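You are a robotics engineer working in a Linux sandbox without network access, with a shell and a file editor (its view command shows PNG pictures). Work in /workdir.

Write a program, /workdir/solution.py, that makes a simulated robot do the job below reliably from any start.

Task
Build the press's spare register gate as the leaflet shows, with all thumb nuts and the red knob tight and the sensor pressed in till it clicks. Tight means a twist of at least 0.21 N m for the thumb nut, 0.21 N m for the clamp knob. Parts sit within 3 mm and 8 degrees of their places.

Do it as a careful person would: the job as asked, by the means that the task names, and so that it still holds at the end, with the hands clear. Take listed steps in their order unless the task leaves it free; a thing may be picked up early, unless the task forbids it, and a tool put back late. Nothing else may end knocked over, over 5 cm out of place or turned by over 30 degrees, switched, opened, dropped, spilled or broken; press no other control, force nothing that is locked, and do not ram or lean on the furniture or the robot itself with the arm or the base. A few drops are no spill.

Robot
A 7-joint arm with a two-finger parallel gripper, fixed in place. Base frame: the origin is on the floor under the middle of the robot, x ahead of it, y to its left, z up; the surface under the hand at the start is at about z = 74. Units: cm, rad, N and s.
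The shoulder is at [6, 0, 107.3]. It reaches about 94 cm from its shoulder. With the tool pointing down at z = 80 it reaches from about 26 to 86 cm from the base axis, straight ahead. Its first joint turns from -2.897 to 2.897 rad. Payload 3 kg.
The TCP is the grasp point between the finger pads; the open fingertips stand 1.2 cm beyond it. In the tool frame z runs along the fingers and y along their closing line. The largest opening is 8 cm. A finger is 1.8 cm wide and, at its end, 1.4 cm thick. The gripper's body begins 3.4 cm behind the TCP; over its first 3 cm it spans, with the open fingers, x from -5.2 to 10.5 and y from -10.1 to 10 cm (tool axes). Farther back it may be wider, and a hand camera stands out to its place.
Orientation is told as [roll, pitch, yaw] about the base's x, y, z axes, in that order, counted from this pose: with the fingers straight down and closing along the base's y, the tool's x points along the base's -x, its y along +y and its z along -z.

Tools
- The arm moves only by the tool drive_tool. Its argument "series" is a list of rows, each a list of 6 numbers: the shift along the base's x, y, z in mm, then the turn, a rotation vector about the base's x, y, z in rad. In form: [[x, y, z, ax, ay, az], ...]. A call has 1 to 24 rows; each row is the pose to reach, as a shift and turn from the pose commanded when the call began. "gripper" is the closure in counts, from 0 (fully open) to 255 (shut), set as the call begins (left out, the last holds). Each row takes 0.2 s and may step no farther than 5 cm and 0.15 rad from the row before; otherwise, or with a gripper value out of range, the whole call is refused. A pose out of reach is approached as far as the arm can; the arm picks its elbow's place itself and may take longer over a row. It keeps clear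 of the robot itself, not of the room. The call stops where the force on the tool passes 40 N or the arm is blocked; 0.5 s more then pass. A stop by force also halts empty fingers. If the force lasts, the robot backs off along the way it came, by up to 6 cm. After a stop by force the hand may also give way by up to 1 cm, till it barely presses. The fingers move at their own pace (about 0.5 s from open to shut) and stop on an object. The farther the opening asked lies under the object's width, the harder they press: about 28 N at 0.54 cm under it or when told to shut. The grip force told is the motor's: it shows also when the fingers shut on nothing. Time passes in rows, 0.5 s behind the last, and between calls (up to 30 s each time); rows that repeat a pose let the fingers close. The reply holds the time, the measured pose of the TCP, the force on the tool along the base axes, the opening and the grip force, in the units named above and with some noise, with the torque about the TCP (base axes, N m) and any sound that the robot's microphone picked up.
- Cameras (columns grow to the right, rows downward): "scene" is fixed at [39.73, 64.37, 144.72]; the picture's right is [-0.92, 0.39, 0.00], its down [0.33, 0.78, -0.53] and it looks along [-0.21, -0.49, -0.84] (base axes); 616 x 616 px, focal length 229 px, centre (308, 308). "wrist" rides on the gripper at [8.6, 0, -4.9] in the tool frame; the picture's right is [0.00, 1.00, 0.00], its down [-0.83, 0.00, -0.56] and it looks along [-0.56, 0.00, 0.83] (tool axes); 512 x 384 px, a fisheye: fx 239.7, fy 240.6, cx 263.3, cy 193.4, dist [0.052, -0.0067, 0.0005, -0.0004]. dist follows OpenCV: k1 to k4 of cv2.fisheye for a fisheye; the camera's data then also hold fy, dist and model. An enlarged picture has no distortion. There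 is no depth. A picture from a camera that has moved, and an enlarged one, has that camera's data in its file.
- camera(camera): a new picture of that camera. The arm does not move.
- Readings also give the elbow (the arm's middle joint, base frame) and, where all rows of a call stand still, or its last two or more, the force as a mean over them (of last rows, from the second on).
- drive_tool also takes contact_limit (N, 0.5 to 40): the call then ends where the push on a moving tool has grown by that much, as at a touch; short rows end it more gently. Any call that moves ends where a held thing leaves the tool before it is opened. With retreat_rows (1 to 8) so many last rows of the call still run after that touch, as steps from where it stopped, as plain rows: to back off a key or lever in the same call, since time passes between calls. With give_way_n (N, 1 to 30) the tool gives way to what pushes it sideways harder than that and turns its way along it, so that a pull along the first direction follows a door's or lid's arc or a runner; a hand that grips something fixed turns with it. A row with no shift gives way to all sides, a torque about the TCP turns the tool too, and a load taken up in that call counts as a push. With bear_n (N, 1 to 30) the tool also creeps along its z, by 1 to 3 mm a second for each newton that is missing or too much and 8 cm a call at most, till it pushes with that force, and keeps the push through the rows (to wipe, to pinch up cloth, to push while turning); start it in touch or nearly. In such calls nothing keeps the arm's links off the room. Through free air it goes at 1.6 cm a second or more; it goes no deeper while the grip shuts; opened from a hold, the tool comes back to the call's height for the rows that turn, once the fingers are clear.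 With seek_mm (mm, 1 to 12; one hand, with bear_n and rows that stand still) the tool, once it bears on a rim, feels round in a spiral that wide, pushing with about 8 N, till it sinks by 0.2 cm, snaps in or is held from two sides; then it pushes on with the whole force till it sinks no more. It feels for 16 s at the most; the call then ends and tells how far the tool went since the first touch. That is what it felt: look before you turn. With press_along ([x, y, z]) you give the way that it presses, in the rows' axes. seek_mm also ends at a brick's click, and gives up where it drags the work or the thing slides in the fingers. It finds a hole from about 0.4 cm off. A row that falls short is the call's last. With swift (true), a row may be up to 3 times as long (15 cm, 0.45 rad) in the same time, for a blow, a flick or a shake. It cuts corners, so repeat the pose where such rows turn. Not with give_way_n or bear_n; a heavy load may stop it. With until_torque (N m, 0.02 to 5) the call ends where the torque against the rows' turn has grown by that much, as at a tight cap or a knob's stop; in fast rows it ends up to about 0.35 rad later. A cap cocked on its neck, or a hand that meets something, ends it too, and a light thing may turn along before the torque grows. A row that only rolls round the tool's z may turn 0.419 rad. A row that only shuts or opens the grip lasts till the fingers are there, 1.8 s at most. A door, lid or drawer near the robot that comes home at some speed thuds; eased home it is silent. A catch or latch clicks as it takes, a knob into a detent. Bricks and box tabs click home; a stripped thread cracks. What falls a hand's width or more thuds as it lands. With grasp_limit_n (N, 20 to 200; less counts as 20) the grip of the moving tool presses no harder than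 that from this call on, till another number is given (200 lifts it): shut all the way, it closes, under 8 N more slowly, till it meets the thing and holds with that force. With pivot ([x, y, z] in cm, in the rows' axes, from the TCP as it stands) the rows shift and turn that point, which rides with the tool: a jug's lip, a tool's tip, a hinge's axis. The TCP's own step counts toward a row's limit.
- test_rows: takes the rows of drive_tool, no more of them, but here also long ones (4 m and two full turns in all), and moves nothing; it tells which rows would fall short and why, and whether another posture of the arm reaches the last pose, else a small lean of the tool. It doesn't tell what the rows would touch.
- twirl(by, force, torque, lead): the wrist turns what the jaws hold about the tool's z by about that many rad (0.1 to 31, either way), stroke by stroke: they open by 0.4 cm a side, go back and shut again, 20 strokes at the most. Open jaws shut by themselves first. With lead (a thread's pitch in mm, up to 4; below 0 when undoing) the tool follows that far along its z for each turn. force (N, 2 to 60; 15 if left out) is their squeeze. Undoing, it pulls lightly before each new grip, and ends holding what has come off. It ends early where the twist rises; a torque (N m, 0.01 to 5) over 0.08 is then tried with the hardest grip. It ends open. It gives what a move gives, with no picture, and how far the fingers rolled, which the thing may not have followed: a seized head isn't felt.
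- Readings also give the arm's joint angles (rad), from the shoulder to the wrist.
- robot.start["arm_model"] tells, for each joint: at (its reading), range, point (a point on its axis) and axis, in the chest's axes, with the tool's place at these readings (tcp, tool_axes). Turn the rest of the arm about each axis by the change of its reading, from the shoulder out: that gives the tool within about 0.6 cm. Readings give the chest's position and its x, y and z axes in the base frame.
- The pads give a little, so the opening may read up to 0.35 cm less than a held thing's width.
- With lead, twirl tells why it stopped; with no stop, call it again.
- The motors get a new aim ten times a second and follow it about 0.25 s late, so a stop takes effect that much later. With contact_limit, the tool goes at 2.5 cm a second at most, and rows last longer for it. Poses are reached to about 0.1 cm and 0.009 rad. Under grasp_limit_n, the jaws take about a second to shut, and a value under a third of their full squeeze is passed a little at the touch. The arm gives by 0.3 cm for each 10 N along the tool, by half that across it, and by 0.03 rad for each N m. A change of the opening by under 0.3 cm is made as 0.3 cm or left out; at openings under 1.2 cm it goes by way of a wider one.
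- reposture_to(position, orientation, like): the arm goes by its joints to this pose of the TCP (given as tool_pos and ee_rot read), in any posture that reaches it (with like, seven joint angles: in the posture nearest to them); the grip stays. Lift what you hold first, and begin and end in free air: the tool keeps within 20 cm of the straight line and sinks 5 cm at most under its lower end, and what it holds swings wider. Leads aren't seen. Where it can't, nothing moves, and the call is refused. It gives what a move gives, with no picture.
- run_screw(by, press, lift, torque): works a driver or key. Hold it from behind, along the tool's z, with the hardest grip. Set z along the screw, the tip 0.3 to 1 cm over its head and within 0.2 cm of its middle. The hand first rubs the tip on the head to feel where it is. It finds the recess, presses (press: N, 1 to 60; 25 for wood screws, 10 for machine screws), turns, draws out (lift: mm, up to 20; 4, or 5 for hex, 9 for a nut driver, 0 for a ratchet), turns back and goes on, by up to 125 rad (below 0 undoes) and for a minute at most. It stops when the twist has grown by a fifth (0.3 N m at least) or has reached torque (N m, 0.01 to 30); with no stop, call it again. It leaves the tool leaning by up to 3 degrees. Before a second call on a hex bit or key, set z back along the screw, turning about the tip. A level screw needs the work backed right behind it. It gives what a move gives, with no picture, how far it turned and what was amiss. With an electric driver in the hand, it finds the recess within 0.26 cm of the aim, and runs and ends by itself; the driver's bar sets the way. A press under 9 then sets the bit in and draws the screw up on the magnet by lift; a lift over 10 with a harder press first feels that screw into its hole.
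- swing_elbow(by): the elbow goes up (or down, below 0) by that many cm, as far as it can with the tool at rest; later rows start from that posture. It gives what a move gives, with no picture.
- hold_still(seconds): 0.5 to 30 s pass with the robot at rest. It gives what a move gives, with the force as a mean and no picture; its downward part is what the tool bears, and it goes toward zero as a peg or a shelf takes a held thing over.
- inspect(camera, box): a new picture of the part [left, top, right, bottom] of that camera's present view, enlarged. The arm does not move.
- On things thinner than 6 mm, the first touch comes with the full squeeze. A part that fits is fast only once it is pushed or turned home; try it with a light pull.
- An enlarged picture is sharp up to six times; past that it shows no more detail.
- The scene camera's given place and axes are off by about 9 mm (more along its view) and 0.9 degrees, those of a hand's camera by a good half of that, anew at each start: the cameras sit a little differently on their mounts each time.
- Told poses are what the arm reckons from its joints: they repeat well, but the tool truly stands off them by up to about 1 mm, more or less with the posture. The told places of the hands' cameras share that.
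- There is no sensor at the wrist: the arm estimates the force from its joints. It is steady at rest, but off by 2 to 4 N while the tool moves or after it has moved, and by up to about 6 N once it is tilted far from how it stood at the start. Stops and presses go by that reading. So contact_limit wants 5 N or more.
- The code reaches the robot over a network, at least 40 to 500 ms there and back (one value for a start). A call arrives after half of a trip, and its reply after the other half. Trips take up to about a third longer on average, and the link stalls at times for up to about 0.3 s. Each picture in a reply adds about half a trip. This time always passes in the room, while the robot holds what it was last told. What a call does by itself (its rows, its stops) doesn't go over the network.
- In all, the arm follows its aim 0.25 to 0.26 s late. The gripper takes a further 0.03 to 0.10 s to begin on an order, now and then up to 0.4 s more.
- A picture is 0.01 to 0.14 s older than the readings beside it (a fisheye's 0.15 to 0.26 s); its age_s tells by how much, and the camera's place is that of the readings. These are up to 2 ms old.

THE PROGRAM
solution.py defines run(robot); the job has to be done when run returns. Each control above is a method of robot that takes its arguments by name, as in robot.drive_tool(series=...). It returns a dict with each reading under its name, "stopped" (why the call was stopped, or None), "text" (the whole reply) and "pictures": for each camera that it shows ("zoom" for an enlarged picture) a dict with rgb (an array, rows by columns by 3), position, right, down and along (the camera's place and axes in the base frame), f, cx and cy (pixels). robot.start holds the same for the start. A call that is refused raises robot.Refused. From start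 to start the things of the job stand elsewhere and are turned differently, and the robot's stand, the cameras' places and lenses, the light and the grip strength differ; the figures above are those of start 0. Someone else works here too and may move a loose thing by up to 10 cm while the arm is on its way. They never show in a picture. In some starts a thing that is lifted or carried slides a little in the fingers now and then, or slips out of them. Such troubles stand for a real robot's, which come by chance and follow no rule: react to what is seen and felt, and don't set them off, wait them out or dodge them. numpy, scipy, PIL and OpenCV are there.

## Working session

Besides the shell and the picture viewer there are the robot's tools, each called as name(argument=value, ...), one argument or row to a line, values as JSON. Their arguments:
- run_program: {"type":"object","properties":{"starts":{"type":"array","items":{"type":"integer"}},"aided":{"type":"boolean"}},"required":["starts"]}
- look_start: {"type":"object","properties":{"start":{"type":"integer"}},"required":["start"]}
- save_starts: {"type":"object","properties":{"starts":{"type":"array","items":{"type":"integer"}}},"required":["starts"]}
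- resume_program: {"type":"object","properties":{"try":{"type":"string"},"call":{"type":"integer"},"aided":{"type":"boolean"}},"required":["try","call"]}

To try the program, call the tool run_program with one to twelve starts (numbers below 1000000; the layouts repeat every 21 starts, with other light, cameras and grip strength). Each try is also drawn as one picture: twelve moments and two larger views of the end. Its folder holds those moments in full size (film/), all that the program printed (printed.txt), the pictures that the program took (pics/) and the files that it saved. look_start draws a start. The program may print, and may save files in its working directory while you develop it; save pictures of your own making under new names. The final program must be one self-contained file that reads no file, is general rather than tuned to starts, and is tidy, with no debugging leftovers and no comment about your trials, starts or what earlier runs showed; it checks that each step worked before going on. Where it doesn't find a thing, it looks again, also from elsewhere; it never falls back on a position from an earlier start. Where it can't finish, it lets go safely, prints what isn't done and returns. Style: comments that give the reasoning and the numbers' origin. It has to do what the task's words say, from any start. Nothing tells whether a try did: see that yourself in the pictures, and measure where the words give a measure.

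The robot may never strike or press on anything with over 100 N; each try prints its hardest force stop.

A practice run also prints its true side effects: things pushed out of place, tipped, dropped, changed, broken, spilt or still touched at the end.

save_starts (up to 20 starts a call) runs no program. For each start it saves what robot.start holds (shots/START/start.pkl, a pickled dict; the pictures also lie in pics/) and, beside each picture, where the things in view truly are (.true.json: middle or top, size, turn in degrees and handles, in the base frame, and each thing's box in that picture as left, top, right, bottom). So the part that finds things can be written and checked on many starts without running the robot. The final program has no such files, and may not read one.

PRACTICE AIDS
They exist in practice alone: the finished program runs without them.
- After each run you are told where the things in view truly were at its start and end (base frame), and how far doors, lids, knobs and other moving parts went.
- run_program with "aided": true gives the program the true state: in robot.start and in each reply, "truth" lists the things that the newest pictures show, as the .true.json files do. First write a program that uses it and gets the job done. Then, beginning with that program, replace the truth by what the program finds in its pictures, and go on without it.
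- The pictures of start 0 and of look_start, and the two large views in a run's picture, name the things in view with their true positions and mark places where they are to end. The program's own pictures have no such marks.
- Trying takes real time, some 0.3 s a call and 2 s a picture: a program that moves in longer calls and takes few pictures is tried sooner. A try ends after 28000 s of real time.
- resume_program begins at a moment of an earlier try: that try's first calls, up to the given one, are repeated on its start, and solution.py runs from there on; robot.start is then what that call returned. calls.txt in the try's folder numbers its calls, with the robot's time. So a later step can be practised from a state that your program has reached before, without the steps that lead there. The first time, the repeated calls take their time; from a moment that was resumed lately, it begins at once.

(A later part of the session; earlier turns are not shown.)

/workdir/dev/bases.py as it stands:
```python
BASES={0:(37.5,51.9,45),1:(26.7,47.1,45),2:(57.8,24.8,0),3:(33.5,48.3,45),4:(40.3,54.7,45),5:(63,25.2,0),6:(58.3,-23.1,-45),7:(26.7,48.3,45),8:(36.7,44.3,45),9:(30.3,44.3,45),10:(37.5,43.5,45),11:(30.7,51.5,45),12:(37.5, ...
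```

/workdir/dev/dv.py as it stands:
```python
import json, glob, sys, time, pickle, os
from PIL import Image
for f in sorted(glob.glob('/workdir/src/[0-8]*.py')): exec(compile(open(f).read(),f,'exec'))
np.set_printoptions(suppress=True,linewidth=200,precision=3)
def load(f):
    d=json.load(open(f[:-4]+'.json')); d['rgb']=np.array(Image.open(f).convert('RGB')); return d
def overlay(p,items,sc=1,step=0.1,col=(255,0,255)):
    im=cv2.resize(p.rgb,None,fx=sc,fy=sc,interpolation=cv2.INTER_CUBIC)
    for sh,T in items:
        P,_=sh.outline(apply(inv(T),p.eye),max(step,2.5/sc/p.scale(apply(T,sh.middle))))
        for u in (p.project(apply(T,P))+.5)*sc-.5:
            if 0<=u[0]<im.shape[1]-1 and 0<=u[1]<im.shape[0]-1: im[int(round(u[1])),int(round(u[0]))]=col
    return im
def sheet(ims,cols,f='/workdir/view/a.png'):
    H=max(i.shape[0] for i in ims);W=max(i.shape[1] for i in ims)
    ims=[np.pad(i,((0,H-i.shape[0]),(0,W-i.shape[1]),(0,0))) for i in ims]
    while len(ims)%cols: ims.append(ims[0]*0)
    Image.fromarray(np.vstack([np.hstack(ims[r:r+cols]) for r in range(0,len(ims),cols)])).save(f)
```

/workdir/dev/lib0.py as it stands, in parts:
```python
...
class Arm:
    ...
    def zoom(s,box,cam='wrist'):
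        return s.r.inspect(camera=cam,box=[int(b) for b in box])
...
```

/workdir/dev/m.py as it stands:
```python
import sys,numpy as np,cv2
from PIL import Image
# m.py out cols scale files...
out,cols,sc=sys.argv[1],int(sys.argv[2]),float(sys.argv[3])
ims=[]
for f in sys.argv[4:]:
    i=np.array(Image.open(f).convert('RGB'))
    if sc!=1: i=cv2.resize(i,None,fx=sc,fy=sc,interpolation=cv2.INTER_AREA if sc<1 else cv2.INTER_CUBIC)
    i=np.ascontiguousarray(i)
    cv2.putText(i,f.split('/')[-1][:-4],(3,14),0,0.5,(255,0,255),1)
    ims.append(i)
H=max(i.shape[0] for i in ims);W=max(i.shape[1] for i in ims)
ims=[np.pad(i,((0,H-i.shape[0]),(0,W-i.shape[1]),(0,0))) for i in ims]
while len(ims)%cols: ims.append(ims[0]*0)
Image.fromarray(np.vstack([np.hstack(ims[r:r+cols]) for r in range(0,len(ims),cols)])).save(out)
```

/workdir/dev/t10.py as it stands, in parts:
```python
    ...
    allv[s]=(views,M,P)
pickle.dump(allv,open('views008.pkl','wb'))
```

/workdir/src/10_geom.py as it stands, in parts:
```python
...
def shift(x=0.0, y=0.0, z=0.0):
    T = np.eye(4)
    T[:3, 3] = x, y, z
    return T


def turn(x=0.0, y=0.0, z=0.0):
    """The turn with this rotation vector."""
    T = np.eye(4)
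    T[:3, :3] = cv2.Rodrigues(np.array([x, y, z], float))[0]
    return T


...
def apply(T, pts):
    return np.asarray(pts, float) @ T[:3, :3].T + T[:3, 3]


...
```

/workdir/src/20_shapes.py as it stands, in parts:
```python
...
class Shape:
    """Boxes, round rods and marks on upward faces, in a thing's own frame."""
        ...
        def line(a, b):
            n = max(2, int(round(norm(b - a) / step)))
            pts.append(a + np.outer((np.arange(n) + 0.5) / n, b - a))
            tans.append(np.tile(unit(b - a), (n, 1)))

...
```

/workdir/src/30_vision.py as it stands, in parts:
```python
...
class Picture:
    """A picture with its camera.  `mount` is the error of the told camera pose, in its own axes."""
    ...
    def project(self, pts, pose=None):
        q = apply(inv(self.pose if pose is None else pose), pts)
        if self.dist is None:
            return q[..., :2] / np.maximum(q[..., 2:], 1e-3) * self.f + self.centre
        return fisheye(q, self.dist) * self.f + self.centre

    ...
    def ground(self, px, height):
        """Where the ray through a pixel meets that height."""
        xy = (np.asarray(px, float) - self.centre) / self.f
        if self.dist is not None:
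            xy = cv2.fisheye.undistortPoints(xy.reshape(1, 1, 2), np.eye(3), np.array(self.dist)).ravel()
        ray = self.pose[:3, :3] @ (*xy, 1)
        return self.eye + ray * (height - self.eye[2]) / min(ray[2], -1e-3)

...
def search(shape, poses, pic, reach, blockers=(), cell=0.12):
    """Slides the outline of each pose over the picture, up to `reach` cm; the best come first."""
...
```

```bash
cd /workdir && head -64 runs/010_start9/printed.txt | cut -c1-130; cat dev/t6.py | head -30; python - <<'E'
import pickle
d=pickle.load(open('/workdir/shots/0/start.pkl','rb')); print(d['arm_model']); print(d.keys())
E
```

```text
start [-0.1  0.1 -0.1] [-2. -2.  0.] [0. 0. 0. 0. 0. 0. 0.] 4.4
yaw 2 [-0.1  0.1 -0.1] [-2. -2.  0.] [ 0.  0.  0. -2.  0.  0.  0.] 5.5
yaw 4 [-0.1  0.1 -0.1] [-2. -2.  0.] [ 0.  0.  0. -2.  0.  0.  0.] 6.7
yaw 6 [-0.1  0.1 -0.1] [-2. -2.  9.] [ 1.  0.  0. -2.  0.  0. -9.] 7.8
yaw 8 [-0.1  0.1 -0.1] [-2. -2.  9.] [ 1.  0.  0. -2.  0.  0. -9.] 8.9
yaw 10 [-0.1  0.1 -0.1] [-2. -2.  9.] [ 1.  0.  0. -2.  0.  0. -9.] 10.0
yaw 12 [-0.1  0.1 -0.1] [-2. -2.  9.] [ 1.  0.  0. -2.  0.  0. -9.] 11.1
yaw 14 [-0.1  0.1 -0.1] [-2. -2.  9.] [ 1.  0.  0.  0.  0.  0. -9.] 12.2
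yaw 12 [-0.1  0.1 -0.1] [-2. -2.  9.] [ 1.  0.  0. -2.  0.  0. -9.] 13.3
yaw 10 [-0.1  0.1 -0.1] [-2. -2.  9.] [ 1.  0.  0. -2.  0.  0. -9.] 14.4
yaw 8 [-0.1  0.1 -0.1] [-2. -2.  9.] [ 1.  0.  0. -2.  0.  0. -9.] 15.5
yaw 6 [-0.1  0.1 -0.1] [-2. -2.  9.] [ 1.  0.  0. -2.  0.  0. -9.] 16.6
yaw 4 [-0.1  0.1 -0.1] [-2. -2.  9.] [ 1.  0.  0. -2.  0.  0. -9.] 17.7
yaw 2 [-0.1  0.1 -0.1] [-2. -2.  0.] [ 0.  0.  0. -2.  0.  0.  0.] 18.8
yaw 0 [-0.1  0.1 -0.1] [-2. -2.  0.] [ 0.  0.  0. -2.  0.  0.  0.] 19.9
yaw -2 [-0.1  0.1 -0.1] [-2. -2.  0.] [ 0.  0.  0. -2.  0.  0.  0.] 21.0
yaw -4 [-0.1  0.1 -0.1] [-2. -2.  0.] [ 0.  0.  0. -2.  0.  0.  0.] 22.1
yaw -6 [-0.1  0.1 -0.1] [-2. -2.  0.] [ 0.  0.  0. -2.  0.  0.  0.] 23.3
yaw -4 [-0.1  0.1 -0.1] [-2. -2.  0.] [ 0.  0.  0. -2.  0.  0.  0.] 24.4
yaw -2 [-0.1  0.1 -0.1] [-2. -2.  0.] [ 0.  0.  0. -2.  0.  0.  0.] 25.5
yaw 0 [-0.1  0.1 -0.1] [-2. -2.  0.] [ 0.  0.  0. -2.  0.  0.  0.] 26.6
x 0.3 [-0.1  0.1 -0.1] [-2. -2.  0.] [ 0.  0.  0. -2.  0.  0.  0.] 27.7
x 0.6 [ 0.8 -0.4  0.1] [-2. -2.  0.] [ 0.  2.  0. -4.  2.  0. -2.] 28.8
x 0.9 [ 0.7 -0.4  0. ] [-2. -2.  0.] [ 0.  2.  0. -2.  0.  0. -2.] 29.9
x 1.2 [ 0.7 -0.4  0. ] [-2. -2.  0.] [ 0.  2.  0. -2.  0.  0. -2.] 31.0
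x 1.5 [1.6 0.  0.1] [-2. -2.  0.] [-2.  3.  0. -6.  2.  1. -3.] 32.1
x 1.8 [1.5 0.1 0.1] [-2. -2.  0.] [ 0.  3.  0. -6.  2.  1. -2.] 33.3
x 2.1 [1.5 0.1 0.1] [-2. -2.  0.] [ 0.  3.  0. -6.  2.  1. -2.] 34.4
x 1.8 [1.5 0.1 0.1] [-2. -2.  0.] [ 0.  3.  0. -6.  2.  1. -2.] 35.6
x 1.5 [1.5 0.1 0.1] [-2. -2.  0.] [ 0.  3.  0. -6.  2.  1. -2.] 36.7
x 1.2 [1.5 0.1 0.1] [-2. -2.  0.] [ 0.  3.  0. -6.  2.  1. -2.] 37.8
x 0.9 [1.5 0.1 0.1] [-2. -2.  0.] [ 0.  3.  0. -6.  2.  1. -2.] 38.9
x 0.6 [0.4 0.7 0.3] [-2. -2.  0.] [ 0.  2.  1. -4.  2.  1.  0.] 40.1
x 0.3 [ 0.  -0.2  0.2] [-2. -2.  0.] [0. 0. 1. 0. 0. 1. 0.] 41.2
x 0.0 [0.3 0.3 0.1] [-2. -2.  0.] [ 0.  2.  1. -2.  0.  1.  0.] 42.3
x -0.3 [0.3 0.3 0.1] [-2. -2.  0.] [ 0.  2.  1. -2.  0.  1.  0.] 43.4
x -0.6 [-1.3 -0.1 -0.2] [-2. -2.  0.] [ 0. -4.  1.  3. -2.  0.  2.] 44.5
x -0.9 [-0.8  0.  -0.2] [-2. -2.  0.] [ 0. -2.  1.  1.  0.  0.  2.] 45.6
x -0.6 [-0.8  0.  -0.2] [-2. -2.  0.] [ 0. -2.  1.  1.  0.  0.  2.] 46.8
x -0.3 [-0.8  0.  -0.2] [-2. -2.  0.] [ 0. -2.  1.  1.  0.  0.  2.] 47.9
x 0.0 [-0.8  0.  -0.2] [-2. -2.  0.] [ 0. -2.  1.  1.  0.  0.  2.] 49.0
back [0.1 0.2 0.3] [-2. -2.  1.] [-4.  0.  3. -2.  0.  1.  0.] 51.2
 hold [0.  0.1 0.4] [-2. -2.  1.] [-4.  0.  3. -2.  0.  1.  0.] 53.2
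 dither [-0.4 -0.1  0.3] [ 3. -2.  1.] [-7. -2.  7.  0.  7.  0. -5.] 57.1
back [-0.4  0.4  0.1] [-4.  2. -2.] [-13.   2.  14.  -4.   2.   5.   0.] 59.3
 hold [-0.4  0.5  0.1] [-4.  2. -2.] [-13.   3.  14.  -6.   2.   7.   0.] 61.2
 dither [0.  0.4 0.1] [-4. -2. -2.] [-18.   2.  19.  -2.   2.   1.   2.] 65.1
back [-0.5  0.1  0. ] [-2.  0. -1.] [-25.   2.  26.  -2.   3.   1.   0.] 67.3
 hold [-0.7  0.2 -0.2] [-4. -2. -1.] [-25.   0.  26.   0.   2.   0.   2.] 69.2
 dither [-0.2 -0.3  0.3] [ 2. -2. -2.] [-30.   0.  28.  -2.   9.   1.  -3.] 73.1
back [-0.3 -0.1  0.3] [ 2. -2. -3.] [-33.   0.  31.   0.   9.   0.  -3.] 75.3
 hold [-0.1 -0.1  0.2] [ 2. -2. -3.] [-33.   0.  31.   0.   9.   0.  -5.] 77.2
 dither [-0.1 -0.1  0.4] [ 2.  0. -2.] [-37.   2.  35.  -2.   9.   3.  -7.] 81.1
back [-0.3  0.4 -0.2] [-4.  2. -1.] [-40.   3.  40.  -4.   5.   3.  -2.] 83.4
 hold [0.1 0.2 0.1] [-4.  2. -1.] [-40.   3.  40.  -4.   5.   5.  -3.] 85.3
 dither [0.2 0.2 0.3] [ 2.  0. -1.] [-46.   2.  43.  -4.  10.   1.  -7.] 89.2
back [ 0.2 -0.9  0.1] [ 2.  0. -2.] [-49.   2.  47.  -2.  10.   3.  -9.] 91.5
 hold [-0.1 -0.7  0. ] [ 2.  0. -2.] [-49.   0.  47.   0.  10.   1.  -9.] 93.4
 dither [-0.3  0.2  0.3] [0. 0. 2.] [-54.   2.  54.  -2.   9.   3.  -9.] 97.3
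[26.0282 41.2966 96.3902]
[28.36 45.26 92.61] [-0.88, 0.0, 2.609]
[28.39 45.32 92.55] [-0.005, -0.881, 1.04]
from dv import *
from bases import BASES
im=np.full((1000,1400,3),255,np.uint8)
col={'bearing block':(180,150,0),'pinch spring':(0,0,255),'clamp knob':(255,0,0),'sheet sensor':(255,160,0),'thumb nut':(0,0,0),'side guide':(120,120,120),'jogger pad':(0,180,180),'stop finger':(90,50,0),'head stop bar':(160,160,200),'bridge bar':(220,220,0),'drive roller':(255,100,0),'pinch roller':(50,50,50)}
px=lambda p:(int(700-p[1]*10),int(500-p[0]*10))
for s,(x,y,a) in BASES.items():
    B=inv(shift(x,y,74)@turn(0,0,np.radians(a)));T={}
    for cam in ['scene','wrist']:
        for t in json.load(open(f'../shots/{s}/pics/000_{cam}.true.json'))['things']: T[(t['name'],tuple(t['centre']))]=t
    cv2.circle(im,px(apply(B,[6,0,0])*[.9,1,1]),4,(0,160,0),1)
    for t in T.values():
        p=apply(B,t['centre']); c=col[t['name']]; r=np.hypot(t['centre'][0]-6,t['centre'][1])
        if t['size'][0]>20:
            d=np.radians(t['yaw']-a); v=np.array([np.cos(d),np.sin(d),0])*t['size'][0]/2
            cv2.line(im,px(p-v),px(p+v),c,1)
        else:
            cv2.circle(im,px(p),9,c,2); cv2.putText(im,str(s),(px(p)[0]+9,px(p)[1]),0,.4,c,1)
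        if (t['foot_top_z'][0]>74.05 and t['name'] not in('stop finger','drive roller','pinch roller')) or (t['tilt'] and t['name'] not in ('sheet sensor','drive roller','pinch roller')) or (t['name']=='sheet sensor' and t['tilt']!=91): print(s,t['name'],p.round(1),t['tilt'])
        if r>79.5: print('far',s,t['name'],round(r,1))
cv2.rectangle(im,px((-12.5,-15)),px((9.1,15)),(0,0,0),1)
Image.fromarray(im).save('../view/a.png')
{'at': [0.29863, -0.5311, 0.03735, 2.43665, 0.0199, 1.23552, 0.32393], 'range': [[-2.86234, 2.86234], [-1.72788, 1.72788], [-2.86234, 2.86234], [0.10472, 3.03687], [-2.86234, 2.86234], [-0.57596, 3.12414], [-3.64774, 2.07694]], 'point': [[6.0, 0.0, 0.0], [6.0, 0.0, 0.0], [-9.3, -4.71, 27.25], [-2.59, -2.32, 31.42], [34.3, 10.25, 26.59], [34.3, 10.25, 26.59], [42.65, 13.06, 15.89]], 'axis': [[0.0, 0.0, 1.0], [-0.2942, 0.9558, 0.0], [-0.484, -0.149, 0.8623], [-0.3248, 0.9456, -0.0189], [0.8952, 0.3009, -0.3287], [-0.3186, 0.9479, -0.0001], [0.0003, 0.0, -1.0]], 'slides': [False, False, False, False, False, False, False], 'tcp': [42.65, 13.06, 5.89], 'tool_axes': [[-1.0, -0.0003, -0.0003], [-0.0003, 1.0, 0.0], [0.0003, 0.0, -1.0]]}
dict_keys(['stopped', 'text', 'time', 'tool_pos', 'ee_rot', 'ft_force', 'torque', 'gripper_width', 'gripper_force', 'joint angles', 'elbow', 'chest position', 'chest axes', 'pictures', 'arm_model'])
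```

```bash
cd /workdir/dev && python m.py ../view/a.png 4 0.75 $(ls ../runs/008_start3/pics/*zoom.png | tail -7) ../runs/008_start3/pics/000_scene.png
```

```text
(no output)
```

View /workdir/view/a.png

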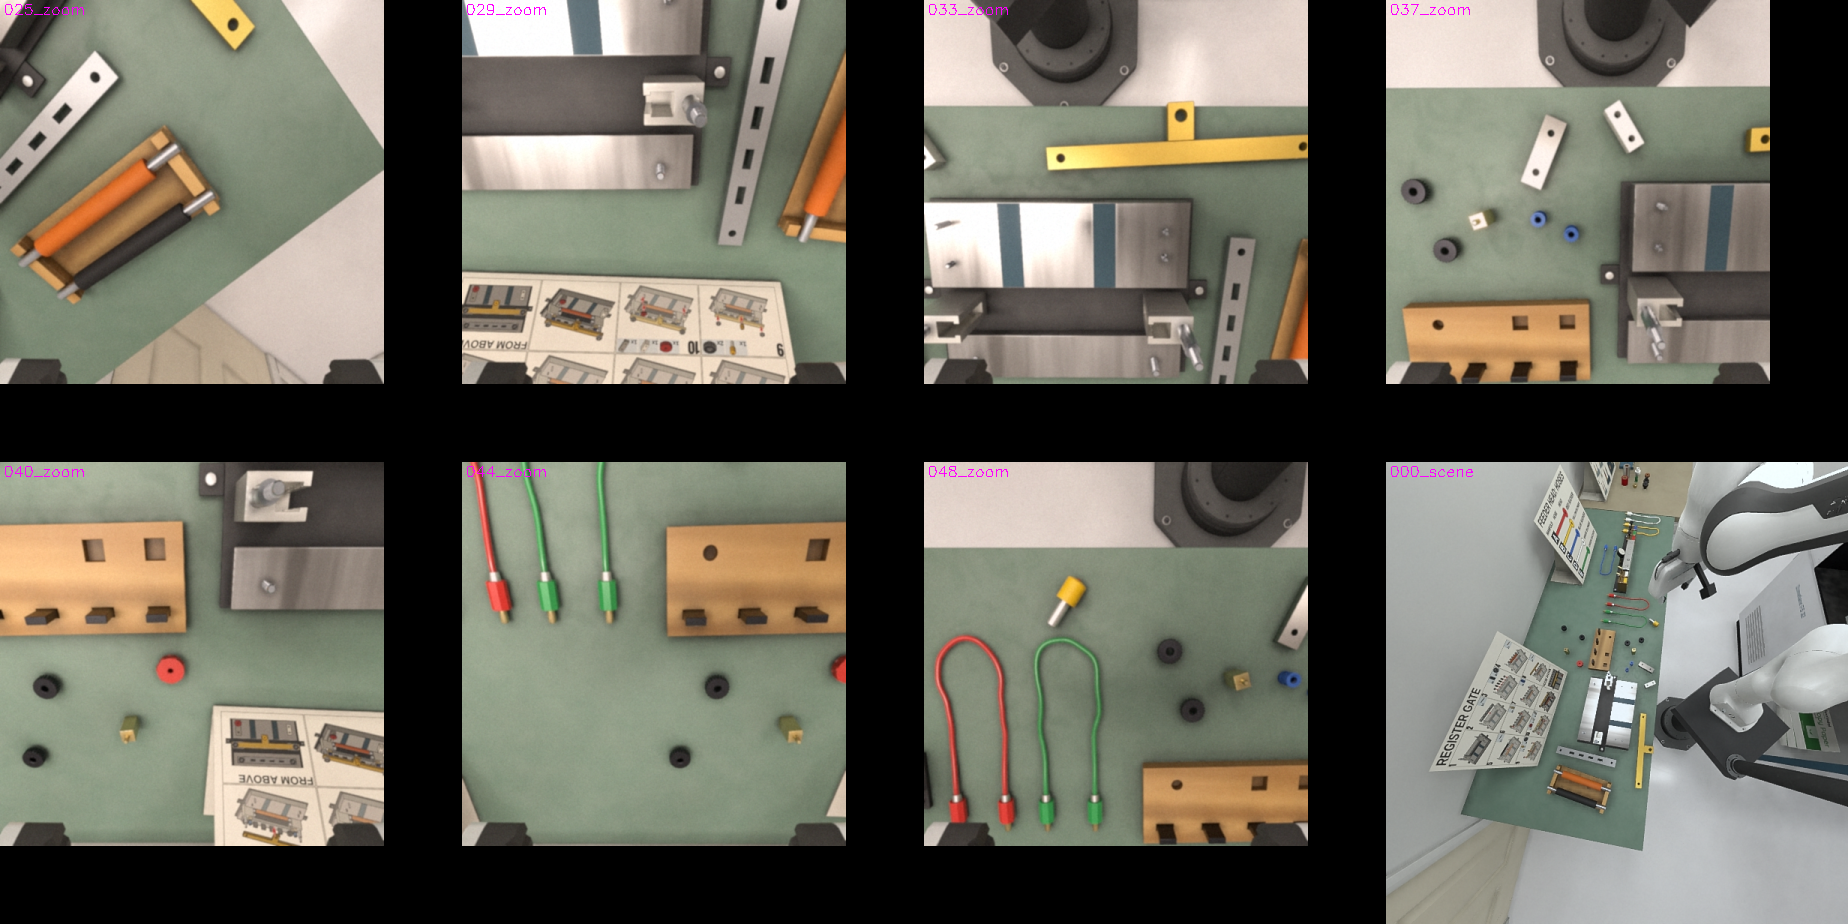

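```bash
cd /workdir/dev && cat > t12.py <<'E'
from dv import *
cal=pickle.load(open('views008.pkl','rb'))
def grid(f,sc,box=None):
    im=np.array(Image.open(f).convert('RGB'))
    x0,y0,x1,y1=box or (0,0,im.shape[1],im.shape[0])
    im=cv2.resize(im[y0:y1,x0:x1],None,fx=sc,fy=sc,interpolation=cv2.INTER_CUBIC)
    for x in range(-(-x0//50)*50,x1,50): cv2.putText(im,str(x),(int((x-x0)*sc),12),0,.4,(255,0,255)); cv2.line(im,(int((x-x0)*sc),0),(int((x-x0)*sc),im.shape[0]),(255,0,255))
    for y in range(-(-y0//50)*50,y1,50): cv2.putText(im,str(y),(0,int((y-y0)*sc)),0,.4,(255,0,255)); cv2.line(im,(0,int((y-y0)*sc)),(im.shape[1],int((y-y0)*sc)),(255,0,255))
    return im
sheet([grid('../runs/008_start3/pics/000_scene.png',2.5,(50,250,350,550)),grid('../runs/008_start3/pics/030_wrist.png',1.6),grid('../runs/008_start3/pics/000_wrist.png',1.6),grid('../runs/008_start3/pics/025_zoom.png',2,(0,130,330,430))],2)
E
python t12.py
```

```text
(no output)
```

View /workdir/view/a.png

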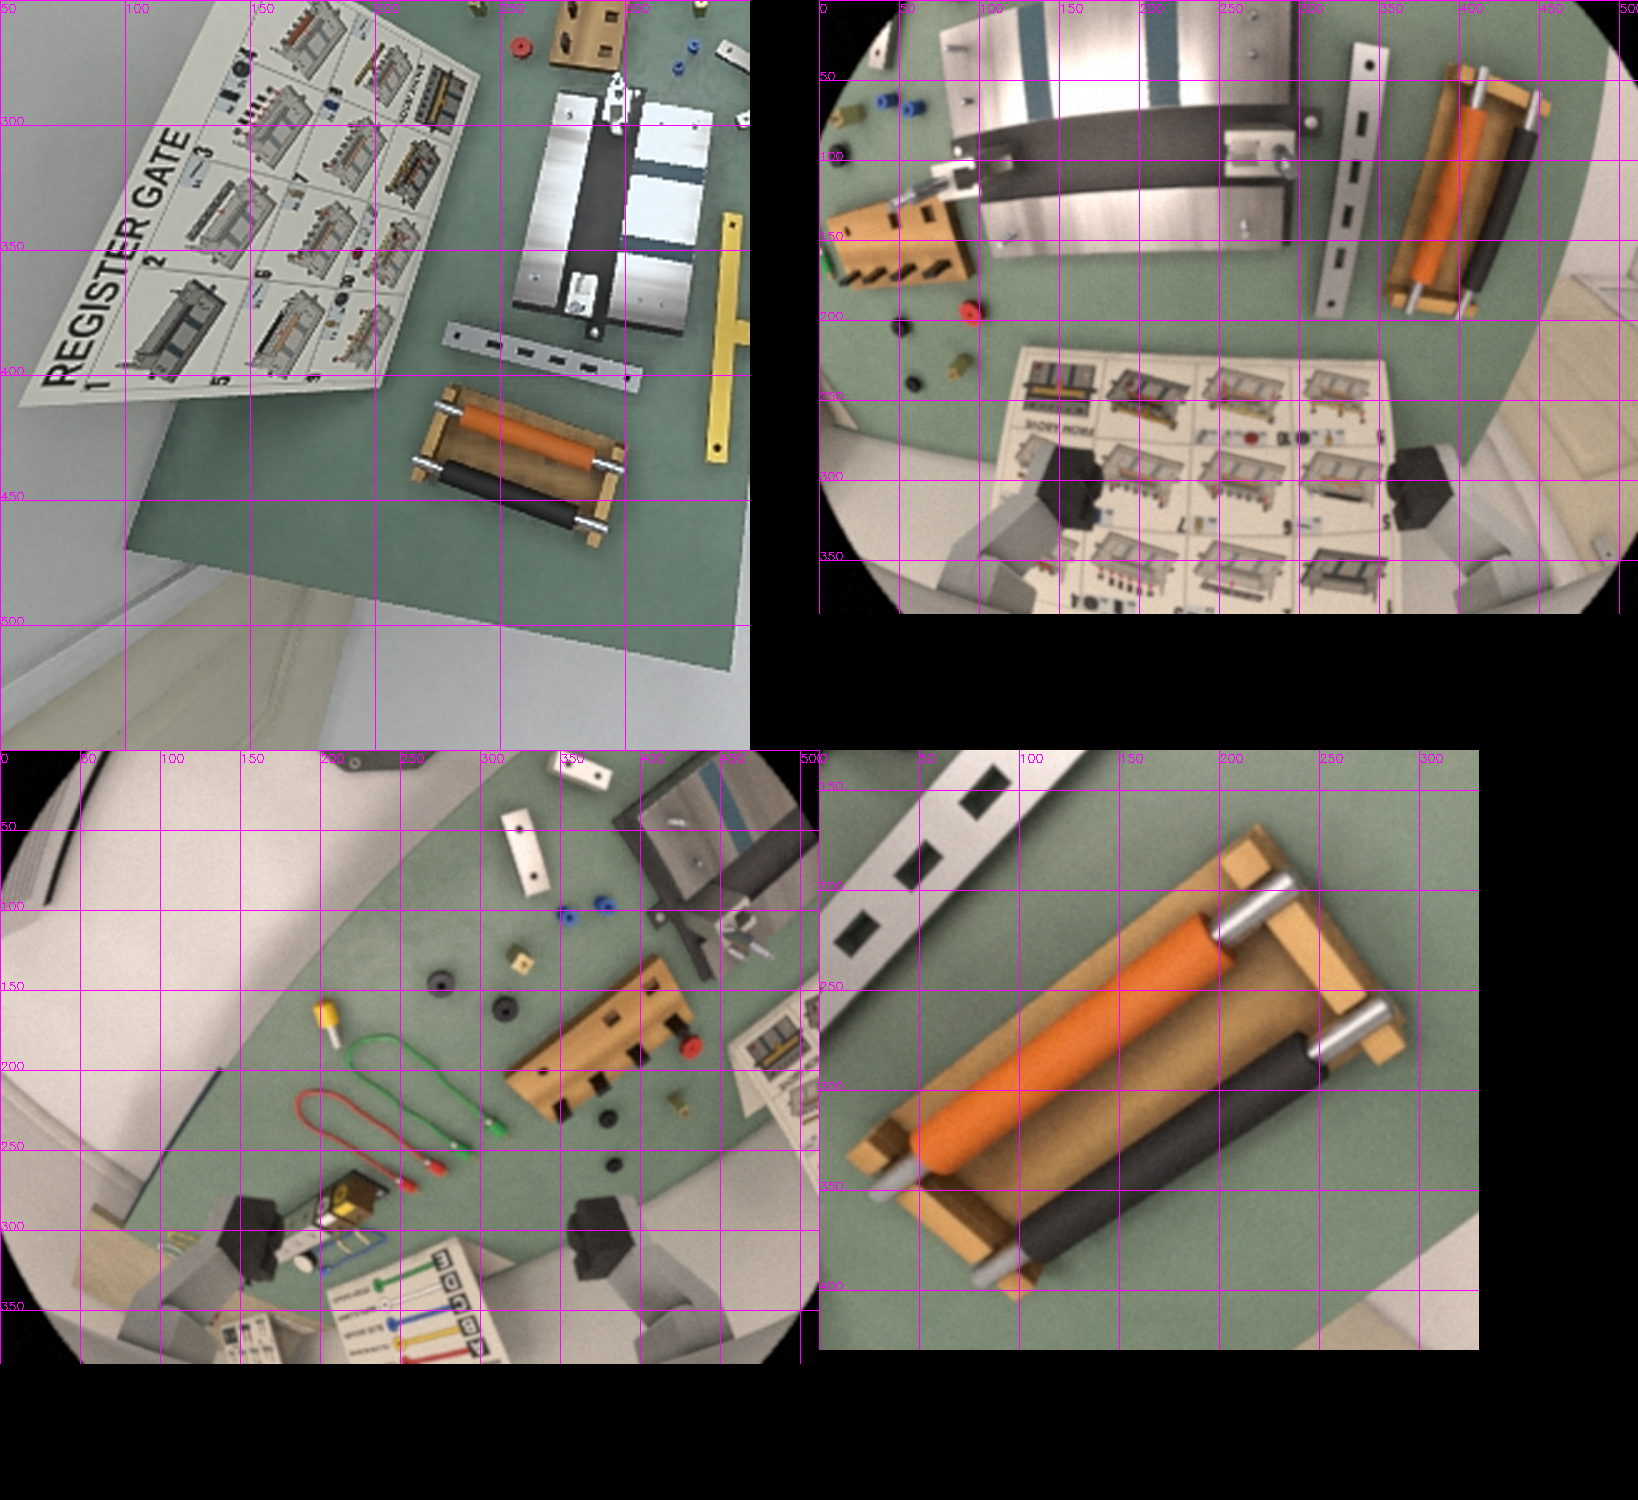

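```bash
cd /workdir/dev && cat > t13.py <<'E'
from dv import *
cal=pickle.load(open('views008.pkl','rb'))
_,M,B=cal[3]
D='../runs/008_start3/pics/'
sc=Picture(load(D+'000_scene.png'),np.eye(4))
r=search(BASE,[B@turn(z=a) for a in (-.02,0,.02)],sc,4,cell=.3)
Q,s=fit(BASE,r[0][1],[sc],np.array([1,1,1,.02,.02,.03]),(1,.7,.5)); print(s,(inv(B)@Q)[:3,3])
sc.pose=B@inv(Q)@sc.pose; sc.eye=sc.pose[:3,3]
w=Picture(load(D+'030_wrist.png'),M)
obs=[(sc,(-1,0),(241.5,279)),(sc,(1,0),(202,405)),(sc,(1,1),(57.5,412)),(sc,(-1,1),(148,225)),(w,(-1,0),(126.5,217)),(w,(1,0),(353,225.5))]
def pose(x): return B@shift(x[0],x[1],x[6])@turn(z=x[2])@turn(y=-x[3])
def mis(x): return np.concatenate([p.project(apply(pose(x),(b*x[5],a*x[4]/2,0)))-u for p,(a,b),u in obs])
r=least_squares(mis,[16,0,0,.7,42,35,0]); print(r.x,r.fun.round(1))
x=r.x
L=Shape(boxes=[(0,x[5],-x[4]/2,x[4]/2,-.3,0)])
pics=[Picture(load(f),M) for f in sorted(glob.glob(D+'*zoom.png'))]
T,s=fit(L,pose(x),pics+[sc,w],np.array([1,1,1,.03,.03,.03]),(1,.7,.4,.2)); print(s,inv(B)@T)
z=Picture(load(D+'025_zoom.png'),M)
for n,u,h in [('plate',(219,168),.6),('plate',(35,313),.6),('plate',(293,264),.6),('wall',(213,173),3),('wall',(199,185),3),('wall',(292,277),3),('wall',(278,288),3),('wall',(13,333),3),('wall',(99,404),3)]: print(n,z.ground(u,74+h))
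print([ (t['name'],t['centre'],t['yaw']) for t in json.load(open('../shots/3/pics/000_scene.true.json'))['things'] if 'roller' in t['name']])
sheet([overlay(p,[(L,T)]) for p in [sc,w,pics[7],pics[10],pics[1],pics[5]]],3)
E
python t13.py
```

```text
0.845919249391043 [ 0.824 -1.098  1.504]
[21.934  5.618 -0.039  1.044 41.891 29.847  0.849] [-0.5  0.5 -0.4 -0.5 -0.1 -0.3  0.3 -0.1 -0.2  0.2  0.5 -0.6]
0.8657827866854574 [[ 0.512  0.042 -0.858 21.896]
 [-0.025  0.999  0.033  5.612]
 [ 0.859  0.004  0.512  0.684]
 [ 0.     0.     0.     1.   ]]
plate [ 8.146 61.889 74.6  ]
plate [24.986 74.716 74.6  ]
plate [ 2.099 69.521 74.6  ]
wall [ 8.37  61.823 77.   ]
wall [ 9.392 62.667 77.   ]
wall [ 2.344 69.659 77.   ]
wall [ 3.409 70.643 77.   ]
wall [25.906 75.378 77.   ]
wall [19.757 83.081 77.   ]
[('drive roller', [16.0, 70.4, 76.6], 37.0), ('pinch roller', [12.4, 75.2, 76.6], 37.0)]
```

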